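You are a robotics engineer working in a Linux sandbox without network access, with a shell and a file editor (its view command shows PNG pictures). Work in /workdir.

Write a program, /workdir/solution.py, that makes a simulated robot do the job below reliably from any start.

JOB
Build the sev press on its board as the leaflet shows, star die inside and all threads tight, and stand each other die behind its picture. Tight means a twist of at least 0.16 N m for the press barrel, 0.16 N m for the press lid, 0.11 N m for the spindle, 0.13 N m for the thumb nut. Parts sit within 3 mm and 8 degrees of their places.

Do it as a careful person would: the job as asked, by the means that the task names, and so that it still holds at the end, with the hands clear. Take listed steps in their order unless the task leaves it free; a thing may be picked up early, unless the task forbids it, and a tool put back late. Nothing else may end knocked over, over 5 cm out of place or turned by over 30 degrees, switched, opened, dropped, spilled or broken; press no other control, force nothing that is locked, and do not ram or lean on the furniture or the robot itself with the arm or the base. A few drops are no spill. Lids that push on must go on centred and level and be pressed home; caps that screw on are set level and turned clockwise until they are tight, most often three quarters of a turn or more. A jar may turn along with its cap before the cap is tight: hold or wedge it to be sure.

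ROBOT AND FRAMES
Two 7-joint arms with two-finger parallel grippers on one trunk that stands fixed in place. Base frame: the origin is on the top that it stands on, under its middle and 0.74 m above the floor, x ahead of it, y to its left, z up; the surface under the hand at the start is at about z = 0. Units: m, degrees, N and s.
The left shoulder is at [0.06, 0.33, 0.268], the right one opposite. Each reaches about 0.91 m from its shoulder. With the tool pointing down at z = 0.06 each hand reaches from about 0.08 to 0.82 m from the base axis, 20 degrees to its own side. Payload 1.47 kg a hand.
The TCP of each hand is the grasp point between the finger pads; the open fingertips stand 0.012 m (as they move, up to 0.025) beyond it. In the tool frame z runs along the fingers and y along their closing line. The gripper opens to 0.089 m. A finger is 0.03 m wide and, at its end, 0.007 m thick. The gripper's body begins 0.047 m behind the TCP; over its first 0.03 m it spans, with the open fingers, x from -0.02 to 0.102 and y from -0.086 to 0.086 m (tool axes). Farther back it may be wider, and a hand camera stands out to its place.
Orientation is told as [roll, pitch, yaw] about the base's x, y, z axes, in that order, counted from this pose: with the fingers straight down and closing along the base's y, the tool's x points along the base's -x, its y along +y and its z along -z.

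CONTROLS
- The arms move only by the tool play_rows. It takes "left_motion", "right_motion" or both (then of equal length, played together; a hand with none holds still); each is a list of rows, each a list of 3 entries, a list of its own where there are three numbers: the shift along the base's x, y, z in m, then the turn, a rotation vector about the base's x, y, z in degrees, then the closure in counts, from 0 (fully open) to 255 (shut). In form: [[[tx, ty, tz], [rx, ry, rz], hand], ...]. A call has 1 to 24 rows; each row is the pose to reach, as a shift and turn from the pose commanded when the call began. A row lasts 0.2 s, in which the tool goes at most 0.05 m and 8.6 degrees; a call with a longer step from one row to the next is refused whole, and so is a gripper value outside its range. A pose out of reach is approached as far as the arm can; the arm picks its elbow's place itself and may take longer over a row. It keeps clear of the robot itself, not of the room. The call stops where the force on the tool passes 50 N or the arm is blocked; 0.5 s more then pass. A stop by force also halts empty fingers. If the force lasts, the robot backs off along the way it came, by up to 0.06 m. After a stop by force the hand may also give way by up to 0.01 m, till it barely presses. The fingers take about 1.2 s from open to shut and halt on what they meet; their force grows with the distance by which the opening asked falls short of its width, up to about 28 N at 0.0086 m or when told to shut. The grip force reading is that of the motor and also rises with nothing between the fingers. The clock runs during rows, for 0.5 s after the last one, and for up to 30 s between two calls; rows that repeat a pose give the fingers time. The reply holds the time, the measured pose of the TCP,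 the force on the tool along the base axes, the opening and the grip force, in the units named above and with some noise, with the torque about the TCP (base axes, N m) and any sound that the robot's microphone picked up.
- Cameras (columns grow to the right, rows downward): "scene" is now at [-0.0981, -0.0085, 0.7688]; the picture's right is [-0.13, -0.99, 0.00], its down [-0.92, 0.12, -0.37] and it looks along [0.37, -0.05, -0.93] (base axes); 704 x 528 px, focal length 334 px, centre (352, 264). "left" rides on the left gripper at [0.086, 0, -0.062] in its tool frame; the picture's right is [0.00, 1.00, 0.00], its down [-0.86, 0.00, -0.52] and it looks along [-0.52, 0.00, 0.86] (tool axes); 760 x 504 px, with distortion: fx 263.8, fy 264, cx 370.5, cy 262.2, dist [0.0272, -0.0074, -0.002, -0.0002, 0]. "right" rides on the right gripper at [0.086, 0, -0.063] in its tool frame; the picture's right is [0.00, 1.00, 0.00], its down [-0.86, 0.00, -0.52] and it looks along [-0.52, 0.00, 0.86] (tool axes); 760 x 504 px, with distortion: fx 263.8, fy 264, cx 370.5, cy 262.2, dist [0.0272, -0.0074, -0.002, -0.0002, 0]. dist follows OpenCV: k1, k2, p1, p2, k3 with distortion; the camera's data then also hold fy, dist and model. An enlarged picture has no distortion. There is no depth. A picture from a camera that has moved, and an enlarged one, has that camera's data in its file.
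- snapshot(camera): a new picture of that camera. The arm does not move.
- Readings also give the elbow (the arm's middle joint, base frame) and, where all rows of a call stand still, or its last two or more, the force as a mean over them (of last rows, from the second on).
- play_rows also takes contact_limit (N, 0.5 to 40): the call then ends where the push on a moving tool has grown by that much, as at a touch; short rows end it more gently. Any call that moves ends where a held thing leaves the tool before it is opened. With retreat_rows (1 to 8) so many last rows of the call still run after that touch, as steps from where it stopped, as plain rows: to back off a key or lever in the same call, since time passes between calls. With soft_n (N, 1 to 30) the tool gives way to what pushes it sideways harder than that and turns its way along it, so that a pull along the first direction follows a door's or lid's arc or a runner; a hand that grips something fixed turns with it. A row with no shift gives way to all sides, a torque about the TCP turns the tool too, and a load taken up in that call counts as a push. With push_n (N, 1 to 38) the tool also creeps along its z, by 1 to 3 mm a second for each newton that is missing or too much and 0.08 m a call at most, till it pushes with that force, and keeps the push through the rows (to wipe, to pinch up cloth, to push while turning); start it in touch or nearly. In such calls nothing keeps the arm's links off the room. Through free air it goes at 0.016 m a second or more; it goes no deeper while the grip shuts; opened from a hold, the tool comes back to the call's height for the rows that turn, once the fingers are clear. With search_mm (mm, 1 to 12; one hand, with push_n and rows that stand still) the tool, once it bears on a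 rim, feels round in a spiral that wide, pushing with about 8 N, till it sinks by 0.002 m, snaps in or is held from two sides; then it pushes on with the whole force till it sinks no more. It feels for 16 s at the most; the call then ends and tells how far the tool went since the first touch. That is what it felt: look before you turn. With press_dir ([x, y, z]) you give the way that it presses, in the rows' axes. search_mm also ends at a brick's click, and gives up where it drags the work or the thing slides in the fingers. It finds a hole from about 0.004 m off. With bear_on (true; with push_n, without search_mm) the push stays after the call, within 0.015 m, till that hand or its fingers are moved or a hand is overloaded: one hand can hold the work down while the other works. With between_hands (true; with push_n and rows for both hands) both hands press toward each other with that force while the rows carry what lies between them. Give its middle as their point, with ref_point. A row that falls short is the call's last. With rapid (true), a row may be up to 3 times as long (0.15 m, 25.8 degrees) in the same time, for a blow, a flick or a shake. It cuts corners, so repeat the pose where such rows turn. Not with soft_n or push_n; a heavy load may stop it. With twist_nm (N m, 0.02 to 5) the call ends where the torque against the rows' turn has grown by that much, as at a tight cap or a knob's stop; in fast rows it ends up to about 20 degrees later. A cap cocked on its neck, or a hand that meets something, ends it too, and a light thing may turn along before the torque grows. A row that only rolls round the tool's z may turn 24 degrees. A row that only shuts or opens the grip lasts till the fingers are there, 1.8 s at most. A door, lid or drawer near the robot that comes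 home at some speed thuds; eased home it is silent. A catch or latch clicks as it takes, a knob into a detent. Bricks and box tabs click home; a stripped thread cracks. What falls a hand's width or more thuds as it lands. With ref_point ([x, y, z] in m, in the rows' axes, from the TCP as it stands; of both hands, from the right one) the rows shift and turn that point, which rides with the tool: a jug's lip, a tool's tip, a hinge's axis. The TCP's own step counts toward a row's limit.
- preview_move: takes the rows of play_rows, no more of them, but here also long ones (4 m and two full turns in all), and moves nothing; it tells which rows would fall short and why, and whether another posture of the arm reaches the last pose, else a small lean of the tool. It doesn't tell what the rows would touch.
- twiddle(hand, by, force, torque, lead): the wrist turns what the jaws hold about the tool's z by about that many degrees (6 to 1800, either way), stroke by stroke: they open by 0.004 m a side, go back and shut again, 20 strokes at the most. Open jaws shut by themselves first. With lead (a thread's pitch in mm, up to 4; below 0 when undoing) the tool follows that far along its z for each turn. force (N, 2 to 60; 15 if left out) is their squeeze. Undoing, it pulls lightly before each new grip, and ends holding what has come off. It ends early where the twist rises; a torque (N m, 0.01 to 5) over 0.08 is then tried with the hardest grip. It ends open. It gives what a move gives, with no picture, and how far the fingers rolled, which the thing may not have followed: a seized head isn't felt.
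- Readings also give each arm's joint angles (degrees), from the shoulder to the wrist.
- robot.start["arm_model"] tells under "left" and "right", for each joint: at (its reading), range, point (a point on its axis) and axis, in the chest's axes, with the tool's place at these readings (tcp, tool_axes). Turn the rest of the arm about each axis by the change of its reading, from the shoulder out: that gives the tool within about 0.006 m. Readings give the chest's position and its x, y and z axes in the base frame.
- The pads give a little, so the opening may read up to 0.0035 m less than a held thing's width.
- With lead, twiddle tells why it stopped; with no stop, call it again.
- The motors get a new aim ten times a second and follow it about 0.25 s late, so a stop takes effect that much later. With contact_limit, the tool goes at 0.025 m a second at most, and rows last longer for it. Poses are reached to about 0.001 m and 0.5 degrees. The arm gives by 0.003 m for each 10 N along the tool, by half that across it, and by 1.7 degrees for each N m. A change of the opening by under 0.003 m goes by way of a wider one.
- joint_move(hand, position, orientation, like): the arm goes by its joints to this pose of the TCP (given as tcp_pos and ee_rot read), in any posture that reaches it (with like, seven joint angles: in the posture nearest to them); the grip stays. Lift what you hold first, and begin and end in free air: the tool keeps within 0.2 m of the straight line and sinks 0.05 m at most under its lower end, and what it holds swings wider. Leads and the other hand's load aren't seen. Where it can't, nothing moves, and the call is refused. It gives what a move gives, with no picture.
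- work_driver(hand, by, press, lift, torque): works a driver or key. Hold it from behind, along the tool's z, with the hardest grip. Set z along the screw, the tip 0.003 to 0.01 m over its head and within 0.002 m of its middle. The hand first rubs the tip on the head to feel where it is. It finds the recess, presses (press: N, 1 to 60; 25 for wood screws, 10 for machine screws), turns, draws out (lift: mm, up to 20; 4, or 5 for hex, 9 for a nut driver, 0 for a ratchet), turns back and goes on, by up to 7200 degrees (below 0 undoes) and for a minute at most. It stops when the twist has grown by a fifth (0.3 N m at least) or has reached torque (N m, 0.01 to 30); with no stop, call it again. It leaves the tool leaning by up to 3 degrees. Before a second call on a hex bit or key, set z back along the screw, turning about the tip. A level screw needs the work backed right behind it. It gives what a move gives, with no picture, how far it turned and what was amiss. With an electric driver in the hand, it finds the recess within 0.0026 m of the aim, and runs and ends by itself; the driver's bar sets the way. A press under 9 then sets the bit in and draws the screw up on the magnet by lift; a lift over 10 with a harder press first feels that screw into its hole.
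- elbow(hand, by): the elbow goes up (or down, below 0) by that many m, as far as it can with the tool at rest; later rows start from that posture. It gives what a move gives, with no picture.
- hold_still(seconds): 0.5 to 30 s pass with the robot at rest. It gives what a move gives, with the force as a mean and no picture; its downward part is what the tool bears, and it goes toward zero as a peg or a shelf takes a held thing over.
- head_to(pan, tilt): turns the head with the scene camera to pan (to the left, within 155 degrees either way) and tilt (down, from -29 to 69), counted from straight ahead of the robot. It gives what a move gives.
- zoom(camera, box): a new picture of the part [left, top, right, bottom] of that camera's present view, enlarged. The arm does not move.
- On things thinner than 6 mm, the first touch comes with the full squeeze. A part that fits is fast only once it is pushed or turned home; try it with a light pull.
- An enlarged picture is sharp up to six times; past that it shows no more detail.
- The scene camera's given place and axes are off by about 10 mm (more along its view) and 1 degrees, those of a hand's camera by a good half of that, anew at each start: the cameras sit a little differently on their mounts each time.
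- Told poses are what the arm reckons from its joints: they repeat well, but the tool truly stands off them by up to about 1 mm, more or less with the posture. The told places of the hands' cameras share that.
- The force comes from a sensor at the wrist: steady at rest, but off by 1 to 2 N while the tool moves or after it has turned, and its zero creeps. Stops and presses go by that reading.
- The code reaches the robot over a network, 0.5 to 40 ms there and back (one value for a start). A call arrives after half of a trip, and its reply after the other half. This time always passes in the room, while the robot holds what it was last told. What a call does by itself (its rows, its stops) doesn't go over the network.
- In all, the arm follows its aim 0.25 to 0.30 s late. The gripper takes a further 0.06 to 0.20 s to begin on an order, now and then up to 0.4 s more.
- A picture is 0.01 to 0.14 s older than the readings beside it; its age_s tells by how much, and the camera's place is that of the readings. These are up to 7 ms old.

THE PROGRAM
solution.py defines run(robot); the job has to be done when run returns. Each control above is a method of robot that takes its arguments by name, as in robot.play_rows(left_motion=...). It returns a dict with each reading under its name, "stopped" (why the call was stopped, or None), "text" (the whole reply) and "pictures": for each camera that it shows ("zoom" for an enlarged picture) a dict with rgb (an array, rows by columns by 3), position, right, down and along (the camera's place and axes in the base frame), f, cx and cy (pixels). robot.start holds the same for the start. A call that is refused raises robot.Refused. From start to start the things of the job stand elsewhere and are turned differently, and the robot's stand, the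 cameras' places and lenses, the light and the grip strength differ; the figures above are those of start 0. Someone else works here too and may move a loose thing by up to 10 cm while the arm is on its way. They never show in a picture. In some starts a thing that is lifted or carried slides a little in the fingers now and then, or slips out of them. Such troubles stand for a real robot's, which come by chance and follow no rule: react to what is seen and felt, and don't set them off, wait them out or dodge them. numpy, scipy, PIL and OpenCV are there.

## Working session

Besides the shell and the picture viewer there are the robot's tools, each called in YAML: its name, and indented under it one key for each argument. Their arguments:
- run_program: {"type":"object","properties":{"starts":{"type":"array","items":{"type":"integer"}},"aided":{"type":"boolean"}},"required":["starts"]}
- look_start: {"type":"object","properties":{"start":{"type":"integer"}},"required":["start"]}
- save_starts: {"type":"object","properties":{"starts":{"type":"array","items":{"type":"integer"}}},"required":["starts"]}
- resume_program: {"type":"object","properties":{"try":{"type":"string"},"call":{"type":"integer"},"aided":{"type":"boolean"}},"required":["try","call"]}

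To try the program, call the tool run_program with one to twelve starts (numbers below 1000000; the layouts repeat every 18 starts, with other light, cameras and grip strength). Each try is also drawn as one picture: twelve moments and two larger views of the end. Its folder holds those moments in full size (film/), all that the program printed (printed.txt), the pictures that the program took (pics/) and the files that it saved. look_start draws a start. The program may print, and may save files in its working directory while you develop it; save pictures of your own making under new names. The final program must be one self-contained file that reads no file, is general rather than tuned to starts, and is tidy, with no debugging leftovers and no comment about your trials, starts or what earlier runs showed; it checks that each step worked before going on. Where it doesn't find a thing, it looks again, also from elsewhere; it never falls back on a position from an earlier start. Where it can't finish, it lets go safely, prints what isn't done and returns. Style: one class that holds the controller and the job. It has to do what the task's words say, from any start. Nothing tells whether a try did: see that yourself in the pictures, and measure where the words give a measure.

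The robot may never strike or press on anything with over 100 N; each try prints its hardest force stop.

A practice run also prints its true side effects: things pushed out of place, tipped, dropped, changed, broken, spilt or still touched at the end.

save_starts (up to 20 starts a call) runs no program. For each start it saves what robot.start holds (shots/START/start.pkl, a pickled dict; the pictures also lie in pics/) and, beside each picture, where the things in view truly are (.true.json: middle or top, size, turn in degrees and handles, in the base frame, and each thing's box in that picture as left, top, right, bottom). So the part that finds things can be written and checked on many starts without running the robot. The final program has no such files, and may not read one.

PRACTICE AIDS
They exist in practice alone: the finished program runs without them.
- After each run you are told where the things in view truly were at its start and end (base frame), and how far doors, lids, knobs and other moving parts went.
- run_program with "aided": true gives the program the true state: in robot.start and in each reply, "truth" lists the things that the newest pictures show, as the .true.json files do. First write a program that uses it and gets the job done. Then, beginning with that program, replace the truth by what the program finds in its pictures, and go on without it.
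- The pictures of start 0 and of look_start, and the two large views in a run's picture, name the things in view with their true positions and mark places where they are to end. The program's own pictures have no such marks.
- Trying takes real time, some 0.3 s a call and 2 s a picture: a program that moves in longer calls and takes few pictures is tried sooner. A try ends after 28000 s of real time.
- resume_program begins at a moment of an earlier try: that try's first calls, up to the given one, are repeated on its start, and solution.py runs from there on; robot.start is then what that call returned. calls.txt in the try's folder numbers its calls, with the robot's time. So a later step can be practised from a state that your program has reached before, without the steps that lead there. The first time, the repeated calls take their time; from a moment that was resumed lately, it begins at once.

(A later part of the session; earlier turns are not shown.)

```bash
cd /workdir; sed -n '/> fit press barrel/,/CHECKPOINT 298/p' runs/042_start76/out.txt | sed -n '/> bring/,$p' | grep -v "is_in" | cut -c1-215 | head -48
```

```text
  > bring left
  #267 t394.3 play_ l14  p[314.2, 126.9, 144.6] r[-0.3, -0.5, -156.9] F[0.5, -0.16, -2.29] Tz0.0 w52.0/24.3 q[-11, -31, 48, 151, 28, 55, 39]
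   = measure v268 board (305.5 64.5 0.3 y-96.7 t0.0,-0.0) -> [(304.9 65.6 0.1 y-96.4 t0.0,-0.0) 0.8541]
  < bring (-0.0 0.0 6.0 y-120.0 t-0.0,-0.0)
    TRUTH press barrel (313.3 127.6 60.8 y-36.8 t0.3,-0.2) {'centre': [0.315, 0.126, 0.089], 'yaw': 138.0, 'tilt': 1, 'foot_top_z': [0.042, 0.137]}
  > insert left (-0.0 0.0 6.0 y-120.0 t-0.0,-0.0)
   = measure v269 press barrel (313.2 127.5 60.9 y-36.8 t0.3,-0.2) -> [(316.5 128.9 51.2 y-36.8 t3.0,0.9) 0.3592]
   = measure v270 die ring (312.3 129.5 16.0 y83.5 t0.0,-0.0) -> [(312.8 129.9 16.4 y83.5 t0.0,-0.0) 0.7931]
  #271 t396.6 play_ l6 {'contact_limit': 5} p[314.1, 129.7, 132.7] r[-0.1, 0.0, -156.9] F[0.2, -0.06, -2.29] Tz0.01 w52.0/24.1 q[-12, -31, 50, 153, 30, 52, 38]
   = measure v272 press barrel (313.7 130.7 49.0 y-36.8 t-0.2,-0.3) -> [(316.4 132.0 42.3 y-36.8 t-3.6,-1.9) 0.4056]
   = measure v273 die ring (312.8 129.9 16.4 y83.5 t0.0,-0.0) -> [(312.9 130.3 16.3 y83.5 t0.0,-0.0) 0.7679]
  #274 t397.8 play_ l5 {'contact_limit': 5} p[313.2, 129.5, 131.1] r[-0.2, -0.2, -156.9] F[-0.9, -0.2, -3.0] Tz0.01 w52.0/25.0 q[-12, -30, 50, 153, 30, 52, 38] stopped in row 2 (left hand): the force on the tool cha
  #275 t398.9 play_ l14 {'contact_limit': 4} p[313.1, 130.0, 131.1] r[0.0, -0.3, -156.9] F[-0.4, 0.0, -2.7] Tz0.01 w52.0/24.6 q[-11, -30, 50, 153, 30, 52, 38] stopped in row 3 (left hand): the force on the tool chan
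    = measure v276 press barrel (312.5 130.5 47.4 y-36.7 t0.0,-0.0) -> [(314.7 131.2 37.5 y-36.8 t3.0,1.3) 0.3662]
  #277 t416.2 play_ l3 {'push_n': 6, 'search_mm': 2.5, 'press_dir': [0, 0, -1]} p[312.6, 127.8, 130.5] r[-0.2, -0.4, -158.3] F[-1.54, 0.62, 3.97] Tz0.02 w51.6/24.8 q[-10, -29, 49, 153, 28, 51, 38] the left tool went
    = measure v278 press barrel (311.9 128.7 46.7 y-38.2 t0.1,-0.2) -> [(313.1 129.5 36.5 y-38.2 t3.1,0.8) 0.3803]
  #279 t417.9 play_ l5  p[312.2, 126.6, 139.7] r[0.0, -0.5, -158.5] F[-0.07, 0.02, -3.74] Tz0.0 w51.6/24.3 q[-9, -30, 48, 152, 28, 53, 38]
   = measure v280 press barrel (311.1 127.3 55.8 y-38.3 t0.2,0.1) -> [(312.6 127.9 46.4 y-38.4 t3.1,1.2) 0.4085]
   = measure v281 die ring (312.9 130.3 16.3 y83.5 t0.0,-0.0) -> [(311.2 130.1 16.9 y83.8 t0.0,-0.0) 0.5345]
  #282 t419.3 play_ l5 {'contact_limit': 5} p[313.5, 128.1, 138.1] r[0.0, -0.6, -157.5] F[-0.3, 0.5, -2.6] Tz-0.01 w51.6/24.7 q[-10, -30, 48, 152, 28, 53, 38] stopped in row 3 (left hand): the force on the tool chan
  #283 t420.4 play_ l17 {'contact_limit': 4} p[313.6, 128.4, 137.9] r[0.2, -0.5, -157.5] F[-0.1, 0.3, -3.2] Tz-0.01 w51.6/24.2 q[-9, -30, 48, 152, 29, 53, 38] stopped in row 3 (left hand): the force on the tool chan
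    = measure v284 press barrel (312.6 128.6 54.1 y-37.3 t0.1,0.3) -> [(314.4 129.1 44.4 y-37.4 t3.1,1.5) 0.3521]
  #285 t422.9 play_ l3 {'push_n': 6, 'search_mm': 2.5, 'press_dir': [0, 0, -1]} p[312.2, 128.6, 130.1] r[0.0, -0.1, -157.6] F[-1.34, 1.4, 1.58] Tz0.0 w51.6/24.3 q[-9, -30, 48, 153, 28, 51, 39] the left tool went sin
    = measure v286 press barrel (311.7 129.3 46.6 y-37.5 t-0.1,-0.1) -> [(317.1 131.8 36.2 y-37.5 t2.8,1.0) 0.5352]
  #287 t424.7 play_ l5  p[312.9, 128.4, 142.2] r[0.0, -0.1, -157.6] F[-0.05, 0.14, -3.69] Tz-0.01 w51.6/24.4 q[-9, -31, 47, 152, 28, 54, 39]
   = measure v288 press barrel (312.4 129.1 58.2 y-37.5 t-0.1,-0.1) -> [(314.6 129.7 48.5 y-37.5 t2.6,1.1) 0.4014]
   = measure v289 die ring (312.9 130.3 16.3 y83.5 t0.0,-0.0) -> [(311.2 129.2 16.1 y83.5 t0.0,-0.0) 0.375]
  #290 t426.7 play_ l6 {'contact_limit': 5} p[313.8, 129.7, 132.3] r[-0.2, -0.7, -156.6] F[0.01, 0.0, -3.26] Tz0.01 w51.6/24.2 q[-10, -29, 48, 153, 28, 52, 39]
   = measure v291 press barrel (312.5 130.1 48.4 y-36.5 t0.4,-0.0) -> [(314.4 130.7 39.0 y-36.5 t3.4,1.3) 0.3239]
   = measure v292 die ring (312.9 130.3 16.3 y83.5 t0.0,-0.0) -> [(312.4 130.5 17.7 y84.4 t0.0,-0.0) 0.7679]
  #293 t428.0 play_ l5 {'contact_limit': 5} p[313.2, 129.3, 130.3] r[-0.1, -0.2, -156.1] F[-0.4, 0.1, -2.7] Tz0.0 w51.6/24.6 q[-10, -29, 48, 153, 28, 51, 40] stopped in row 3 (left hand): the force on the tool chang
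  #294 t429.1 play_ l13 {'contact_limit': 4} p[313.1, 129.3, 130.3] r[0.0, -0.2, -156.1] F[-0.3, 0.1, -2.8] Tz0.0 w51.6/24.0 q[-10, -29, 48, 153, 28, 51, 40] stopped in row 3 (left hand): the force on the tool chang
    = measure v295 press barrel (312.5 130.0 46.5 y-36.0 t-0.1,-0.1) -> [(314.1 130.6 36.5 y-36.0 t2.8,1.1) 0.338]
  #296 t446.4 play_ l3 {'push_n': 6, 'search_mm': 2.5, 'press_dir': [0, 0, -1]} p[313.5, 130.9, 130.4] r[0.4, -0.6, -155.5] F[-1.01, 0.41, 2.48] Tz-0.11 w51.6/24.3 q[-8, -29, 47, 154, 28, 51, 41] the left tool went 
    = measure v297 press barrel (312.6 130.7 46.6 y-35.4 t0.1,0.4) -> [(316.4 132.5 36.0 y-35.5 t3.5,1.8) 0.5211]
  #298 t448.1 play_ l5  p[313.7, 132.2, 139.9] r[-0.2, -0.5, -156.5] F[-0.11, -0.24, -3.79] Tz0.0 w51.6/24.1 q[-8, -30, 46, 152, 27, 53, 40]
TROUBLE press barrel LookupError("the press barrel doesn't go in")

CHECKPOINT 298 trouble real 982
> fit press barrel
 > fetch press barrel
  > hunt press barrel
   > examine press barrel [0.4789 0.4417 0.015 ] 0.09
  #307 t461.8 play_ l2  p[479.6, 439.8, 184.5] r[-0.5, -0.2, -174.5] F[0.05, -0.06, -0.04] Tz0.0 w79.2/0.1 q[-27, -4, 13, 129, 0, 55, -9]
  #309 t463.2 play_ l4  p[479.1, 441.0, 174.7] r[0.3, 0.0, 180.0] F[0.01, 0.01, -0.01] Tz0.01 w79.2/0.0 q[-27, -3, 12, 130, 1, 54, -16]
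  #312 t466.8 play_ l15  p[479.1, 440.8, 175.5] r[0.2, 0.1, -89.9] F[-1.18, 0.59, 0.05] Tz-0.02 w79.2/0.0 q[-28, -4, 13, 130, 1, 53, 75]
  #314 preview left hand would fall short: row 4 (row 4: joint 7 at its end (1 is at the shoulder); short by 0.0 m and 25.0 degrees; another post
  #316 t472.3 play_ l24  p[479.2, 440.5, 174.7] r[0.1, 0.1, 90.1] F[-1.1, 0.6, 0.2] Tz-0.02 w79.2/0.2 q[-21, -3, 6, 130, 0, 54, -105]
```

```bash
cd /workdir; wc -l src/*.py; cat src/a_geometry.py src/b_models.py
```

```text
    72 src/a_geometry.py
   238 src/b_models.py
   358 src/c_vision.py
    62 src/d_arm.py
   655 src/e_controller.py
   693 src/f_job.py
  2078 total
"""Builds the sev press on its board, as its leaflet shows, with two arms.

Every thing of the job has a small model (edges, solids, colours). The models are found in the
pictures by colour and then fitted to the edges. The cameras are calibrated on the board. Each part
is measured where it stands, again in the fingers, and once more where it was put.

Poses are 4 x 4 matrices in the base frame, in metres; the models are written in millimetres.
"""
import collections
import contextlib
import itertools

import cv2
import numpy as np
from scipy.optimize import least_squares
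from scipy.spatial.transform import Rotation

MM = 0.001
UP = np.array([0.0, 0.0, 1.0])


# ---------------------------------------------------------------- poses

def pose(place=(0, 0, 0), axes=np.eye(3)):
    result = np.eye(4)
    result[:3, :3], result[:3, 3] = axes, place
    return result


def shift(x=0.0, y=0.0, z=0.0):
    return pose((x, y, z))


def turn(axis, degrees):
    return pose(axes=Rotation.from_euler(axis, degrees, degrees=True).as_matrix())


def inverse(a):
    return pose(-a[:3, :3].T @ a[:3, 3], a[:3, :3].T)


def carry(a, points):
    return points @ a[:3, :3].T + a[:3, 3]


def nudged(a, step):
    """The pose shifted by step[:3] and turned about its own origin by step[3:] (radians)."""
    return pose(a[:3, 3] + step[:3], Rotation.from_rotvec(step[3:]).as_matrix() @ a[:3, :3])


def step_between(a, b):
    """The step that nudges pose a to pose b."""
    return np.r_[b[:3, 3] - a[:3, 3], Rotation.from_matrix(b[:3, :3] @ a[:3, :3].T).as_rotvec()]


def wrap(degrees, period=360):
    return (degrees + period / 2) % period - period / 2


def yaw_of(a):
    return np.degrees(np.arctan2(a[1, 0], a[0, 0]))


def pointing_down(place, yaw):
    """The tool's pose with its fingers straight down."""
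    return pose(place) @ turn("z", yaw) @ turn("y", 180)


def tool_yaw(a):
    return wrap(yaw_of(a) + 180)


# ---------------------------------------------------------------- models
# An edge is an array of samples (point, tangent). A solid is (pose, half sizes, bore), a box where
# the bore is None and else a cylinder or tube about its z.

def circle(radius, z, x=0.0, y=0.0, count=40):
    a = (np.arange(count) + 0.5) * 2 * np.pi / count
    return np.c_[(x + radius * np.cos(a)) * MM, (y + radius * np.sin(a)) * MM, np.full(count, z * MM),
                 -np.sin(a), np.cos(a), np.zeros(count)]


def line(a, b, count):
    a, b = np.array(a, float) * MM, np.array(b, float) * MM
    along = (np.arange(count)[:, None] + 1.0) / (count + 1)
    return np.c_[a + along * (b - a), np.tile((b - a) / np.linalg.norm(b - a), (count, 1))]


def polygon(corners, z, spacing):
    corners = [np.r_[c, z] for c in corners]
    return np.vstack([line(a, b, max(1, round(np.linalg.norm(b - a) / spacing)))
                      for a, b in zip(corners, corners[1:] + corners[:1])])


def rectangle(length, width, z, spacing, x=0.0, y=0.0):
    signs = ((-1, -1), (1, -1), (1, 1), (-1, 1))
    return polygon([(x + i * length / 2, y + j * width / 2) for i, j in signs], z, spacing)


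def around(radius, count, first=0.0):
    return [(radius * np.cos(a), radius * np.sin(a)) for a in np.radians(first + np.arange(count) * 360 / count)]


def hexagon(across, z, x=0.0):
    return polygon([(x + i, j) for i, j in around(across / np.sqrt(3), 6)], z, 5)


def moved(a, edges):
    return np.c_[carry(a, edges[:, :3]), edges[:, 3:] @ a[:3, :3].T]


def box(x, y, z):
    """A box between these bounds."""
    bounds = np.array([x, y, z], float) * MM
    return pose(bounds.mean(1)), np.abs(bounds[:, 1] - bounds[:, 0]) / 2, None


def tube(radius, z, bore=0.0, x=0.0, y=0.0):
    return (shift(x * MM, y * MM, (z[0] + z[1]) / 2 * MM),
            np.array([radius, radius, (z[1] - z[0]) / 2]) * MM, bore * MM)


def model(edges, solids, paint=(), limbs=(), period=0, tilts=180):
    """paint: (colour, samples) to find it by; limbs: (radius, from z, to z) of its round walls;
    period: the turn about z after which it looks the same, 0 if it is round; tilts: 90 if both its ends look alike."""
    skin = np.vstack([skin_of(solid) for solid in solids])
    middle = (skin.min(0) + skin.max(0)) / 2
    core = np.vstack([core_of(solid) for solid in solids])
    return dict(edges=np.vstack(edges), solids=solids, limbs=limbs, period=period, tilts=tilts, skin=skin, core=core, middle=middle,
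                paint=[(colour, np.vstack(samples)[:, :3]) for colour, samples in paint],
                radius=np.linalg.norm(skin - middle, axis=1).max())


def skin_of(solid, spacing=0.012):
    """Points spread over a solid's outside."""
    at, half, bore = solid
    grid = [np.linspace(-h, h, 2 + int(2 * h / spacing)) for h in half]
    if bore is None:
        points = np.array(list(itertools.product(*grid)))
        points = points[(np.abs(points) > half - 1e-9).any(1)]
    else:
        points = np.array([(x, y, z) for x, y in around(half[0], 12) for z in grid[2]])
    return carry(at, points)


def core_of(solid):
    """Points spread through a solid's inside."""
    at, half, bore = solid
    count = 2 + round(np.sqrt(np.prod(np.sort(half)[1:])) / 0.0012)
    u, v, w = ((0.5 + np.arange(count)[:, None] * [0.8192, 0.6710, 0.5497]) % 1).T
    inner = np.maximum(half - 0.001, 0)
    if bore is None:
        return carry(at, (2 * np.c_[u, v, w] - 1) * inner)
    radius = np.sqrt(bore ** 2 + u * (inner[0] ** 2 - bore ** 2))
    return carry(at, np.c_[radius * np.cos(2 * np.pi * v), radius * np.sin(2 * np.pi * v), (2 * w - 1) * inner[2]])


def convex_pieces(solid):
    """The corners of convex pieces that make up a solid."""
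    at, half, bore = solid
    if not bore:
        return [skin_of(solid, 0.05)]
    rim = around(1, 16)
    return [carry(at, np.array([(r * x, r * y, z) for x, y in pair for r in (bore, half[0]) for z in (-half[2], half[2])]))
            for pair in zip(rim, rim[1:] + rim[:1])]


def rod(a, b, radius):
    """A cylinder between two points."""
    axes = Rotation.align_vectors([b - a], [UP])[0].as_matrix()
    return pose((a + b) / 2, axes), np.array([radius, radius, np.linalg.norm(b - a) / 2 + radius]), 0.0


def distance(solids, points):
    """How far points are outside the nearest of these solids; below 0 within one."""
    nearest = np.full(points.shape[:-1], np.inf)
    for at, half, bore in solids:
        local = (points - at[:3, 3]) @ at[:3, :3]
        if bore is None:
            out = np.abs(local) - half
        else:
            r = np.hypot(local[..., 0], local[..., 1])
            out = np.stack([np.maximum(r - half[0], bore - r if bore else -1), np.abs(local[..., 2]) - half[2]], -1)
        nearest = np.minimum(nearest, np.linalg.norm(np.maximum(out, 0), axis=-1) + np.minimum(out.max(-1), 0))
    return nearest


def placed(at, solids):
    return [(at @ a, half, bore) for a, half, bore in solids]


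def holes(radius, middles, z, count):
    return np.vstack([circle(radius, z, x, y, count) for x, y in middles])


def die_pattern(name, z):
    """The outlines of a die's holes on its face at z; y is up when it stands."""
    if name == "three hole die":
        return holes(4.5, around(11, 3, 90), z, 16)
    if name == "coarse die":
        return holes(3, [(0, 0)] + around(13, 6), z, 10)
    if name == "fine die":
        return holes(1.1, [(0, 0)] + around(6, 6) + around(11.5, 12) + around(17, 18), z, 4)
    if name == "ribbon die":
        return np.vstack([rectangle(30, 2.4, z, 2.5, y=y) for y in (-7, 7)])
    return polygon([c for pair in zip(around(9, 6), around(4, 6, 30)) for c in pair], z, 2.5)


def die_model(pattern=()):
    return model([circle(25.4, -1.5, count=56), circle(25.4, 1.5, count=56), *pattern], [tube(25.4, (-1.5, 1.5))],
                 paint=[("warm", [circle(20, 0, count=12)]), ("table", [circle(33, 0, count=12)])],
                 period=60 if pattern else 0, tilts=90)


def leaflet_model():
    lean = shift(y=-0.0965) @ turn("x", 63)
    margins = [line((-200, 4, 0), (200, 4, 0), 14)] + [line((x, 0, 0), (x, 280, 0), 6) for x in (-204, 204)]
    beside = [line((-200, -112, 0), (200, -112, 0), 14)] + [line((x, -100, 0), (x, -70, 40), 4) for x in (-226, 226)]
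    behind = [box((-210, 210), (-90 + z / 2, 96), (0, z)) for z in range(30, 266, 45)]
    return model([moved(lean, rectangle(420, 297, 0, 12, y=148.5))],
                 placed(lean, [box((-210, 210), (0, 297), (-4, 0))]) + behind,
                 paint=[("grey", [moved(lean, m) for m in margins]), ("table", beside)], period=360)


SPARE_DIES = ("fine die", "coarse die", "ribbon die", "three hole die")
PICTURES = [(x, y) for y in (14.9, -42.1) for x in (25, 92)]
SLOTS = [(x, y + 25.1) for x, y in PICTURES]
POCKET = -65
STANDING = turn("x", 90)

MODELS = {
    "board": model(
        [rectangle(260, 130, 24, 8), hexagon(60.1, 24, POCKET), holes(17.2, PICTURES, 24, 24)]
        + [rectangle(45.5, 3.9, 24, 5, x, y) for x, y in SLOTS],
        [box((-130, 130), (-65, 65), (0, 16)), box((-130, -100), (-65, 65), (16, 24)), box((-30, 130), (-65, 65), (16, 24)),
         box((-100, -30), (30, 65), (16, 24)), box((-100, -30), (-65, -30), (16, 24))],
        paint=[("warm", [rectangle(236, 106, 24, 35)]), ("bright", [holes(9, PICTURES, 24, 4)]),
               ("table", [rectangle(300, 170, 15, 45)])], period=360),
    "leaflet": leaflet_model(),
    "die holder": model(
        [rectangle(220, 70, 18, 6)], [box((-110, 110), (-35, 35), (0, 18))],
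        paint=[("warm", [rectangle(204, 54, 18, 25)]), ("table", [rectangle(254, 104, 12, 30)])], period=180),
    "parts holder": model(
        [rectangle(80, 150, 12, 5), circle(12, 40, y=40, count=16)],
        [box((-40, 40), (-75, 75), (0, 12)), tube(12, (12, 40), 5.5, y=40), tube(15, (12, 24), y=-40)],
        paint=[("warm", [rectangle(64, 134, 12, 20)]), ("brass", [circle(17, 26, y=-40, count=8)]),
               ("table", [rectangle(110, 180, 8, 25)])], period=360),
    "cross handle": model(
        [rectangle(52.2, 22.2, 11.8, 3), rectangle(8.9, 8.9, 11.8, 1.5)]
        + [line((-26, y, 3.8), (26, y, 3.8), 10) for y in (-11.1, 11.1)]
        + [rectangle(35, 21, z, 6, x) for x in (-44, 44) for z in (0.6, 15.4)],
        [box((-26, 26), (-11, 11), (4, 11.7)), box((-61.5, -26.5), (-10.5, 10.5), (0.6, 15.4)),
         box((26.5, 61.5), (-10.5, 10.5), (0.6, 15.4))],
        paint=[("red", [rectangle(24, 8, 12, 12, x) for x in (-44, 44)]), ("brass", [rectangle(40, 14, 11, 14)]),
               ("table", [rectangle(144, 46, 8, 20)])], period=180, tilts=90),
    "press barrel": model(
        [circle(22.8, 93.6, count=56), circle(25, 95, count=40), circle(25.8, 1, count=40)],
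        [tube(25.7, (1, 93.6), 22.9), tube(24.8, (0, 95), 24.4)], limbs=[(25.9, 14, 82)],
        paint=[("warm", [circle(24, 94, count=12)]), ("warm", [line((0, 0, 0), (0, 0, 70), 6)]),
               ("table", [circle(38, 90, count=16), circle(38, 5, count=16)])], tilts=90),
    "die ring": model(
        [hexagon(59, 20), hexagon(59, 0), circle(27.5, 20), circle(21, 3), circle(21, 0)],
        [tube(29.5, (0, 20), 27.3), tube(29.5, (0, 3), 21)],
        paint=[("warm", [circle(28.5, 18, count=12)]), ("table", [circle(6, 8, count=4)]),
               ("table", [circle(46, 10, count=16)])], period=60),
    "press lid": model(
        [circle(30, 15.7, count=56), circle(30, 0), circle(12.2, 27.8, count=20), circle(6.8, 27.8, count=16),
         circle(5.3, 26, count=20), circle(27, 0), circle(5.3, 12, count=16)],
        [tube(30, (0, 12), 26.5), tube(30, (12, 15.7), 5.3), tube(12.2, (15.7, 26), 5.3), tube(12.2, (26, 27.8), 6.8)], limbs=[(30, 2, 14)],
        paint=[("shiny", [circle(24, 14, count=12), circle(14, 16, count=8)]), ("table", [circle(42, 9, count=16)])]),
    "piston": model(
        [circle(22.1, 7.8, count=56), circle(22.1, 0, count=24), circle(6, 73, count=16), circle(7, 71.9, count=16)],
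        [tube(22.1, (0, 7.8)), tube(7, (7.8, 71.9))], limbs=[(7, 12, 68)],
        paint=[("grey", [circle(15, 8, count=12)]), ("table", [circle(32, 5, count=16)])]),
    "thumb nut": model(
        [circle(12.5, 15.6), circle(8, 19.6, count=24), circle(12.5, 0), circle(4.4, 0, count=16)],
        [tube(12.5, (0, 15.6)), tube(8, (15.6, 19.6))], limbs=[(12.5, 2, 14)],
        paint=[("shiny", [circle(5, 18, count=6)]), ("table", [circle(26, 10, count=16)])]),
    "spindle": model(
        [circle(10.6, 82), circle(10.6, 70), circle(2.2, 100, count=12), circle(2.6, 0, count=16), circle(4.8, 22, count=12)],
        [tube(2.6, (0, 1.4)), tube(3.9, (1.4, 22)), tube(4.8, (22, 70)), tube(10.6, (70, 82)), box((-4, 4), (-4, 4), (82, 88)),
         tube(2.9, (88, 99))], limbs=[(10.7, 71, 81), (4.85, 24, 68), (3.9, 3, 20), (2.9, 90, 99)],
        paint=[("grey", [circle(6, 80, count=6)]), ("table", [circle(20, 78, count=12)])]),
    "star die": die_model([die_pattern("star die", 1.5)]),
    **{name: die_model() for name in SPARE_DIES},
}
SQUARE = model([rectangle(8, 8, 82, 1), rectangle(8, 8, 88, 1), rectangle(6.2, 6.2, 89, 1.5)]
               + [line((x, y, 82), (x, y, 88), 6) for x, y in around(5.6, 4, 45)], MODELS["spindle"]["solids"][3:], period=90)


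def finger_tip(opening):
    """How far the fingertips stand beyond the TCP: they swing on links 55 mm long."""
    return np.sqrt(0.055 ** 2 - (opening / 2 - 0.009) ** 2) - 0.030


def hand_solids(opening):
    """The gripper and its camera in the tool's frame."""
    tip, y = finger_tip(opening) / MM, opening / 2 / MM
    solids = [box((-20, 20), (-62 - y * 0.54, 62 + y * 0.54), (-77, -42)), box((-42, 42), (-60, 60), (-170, -60))]
    for side in (-1, 1):
        solids += [box((-15, 15), (side * y, side * (y + 7)), (tip - 18, tip)),
                   box((-15, 15), (side * y, side * (y + 13)), (tip - 42, tip - 18)),
                   box((-18, 18), (side * y, side * (y + 22)), (tip - 56, tip - 42)),
                   box((-18, 18), (side * y, side * (y + 38)), (tip - 72, tip - 56))]
    return solids


CAMERA_SOLID = box((40, 102), (-25, 25), (-110, -47))
```

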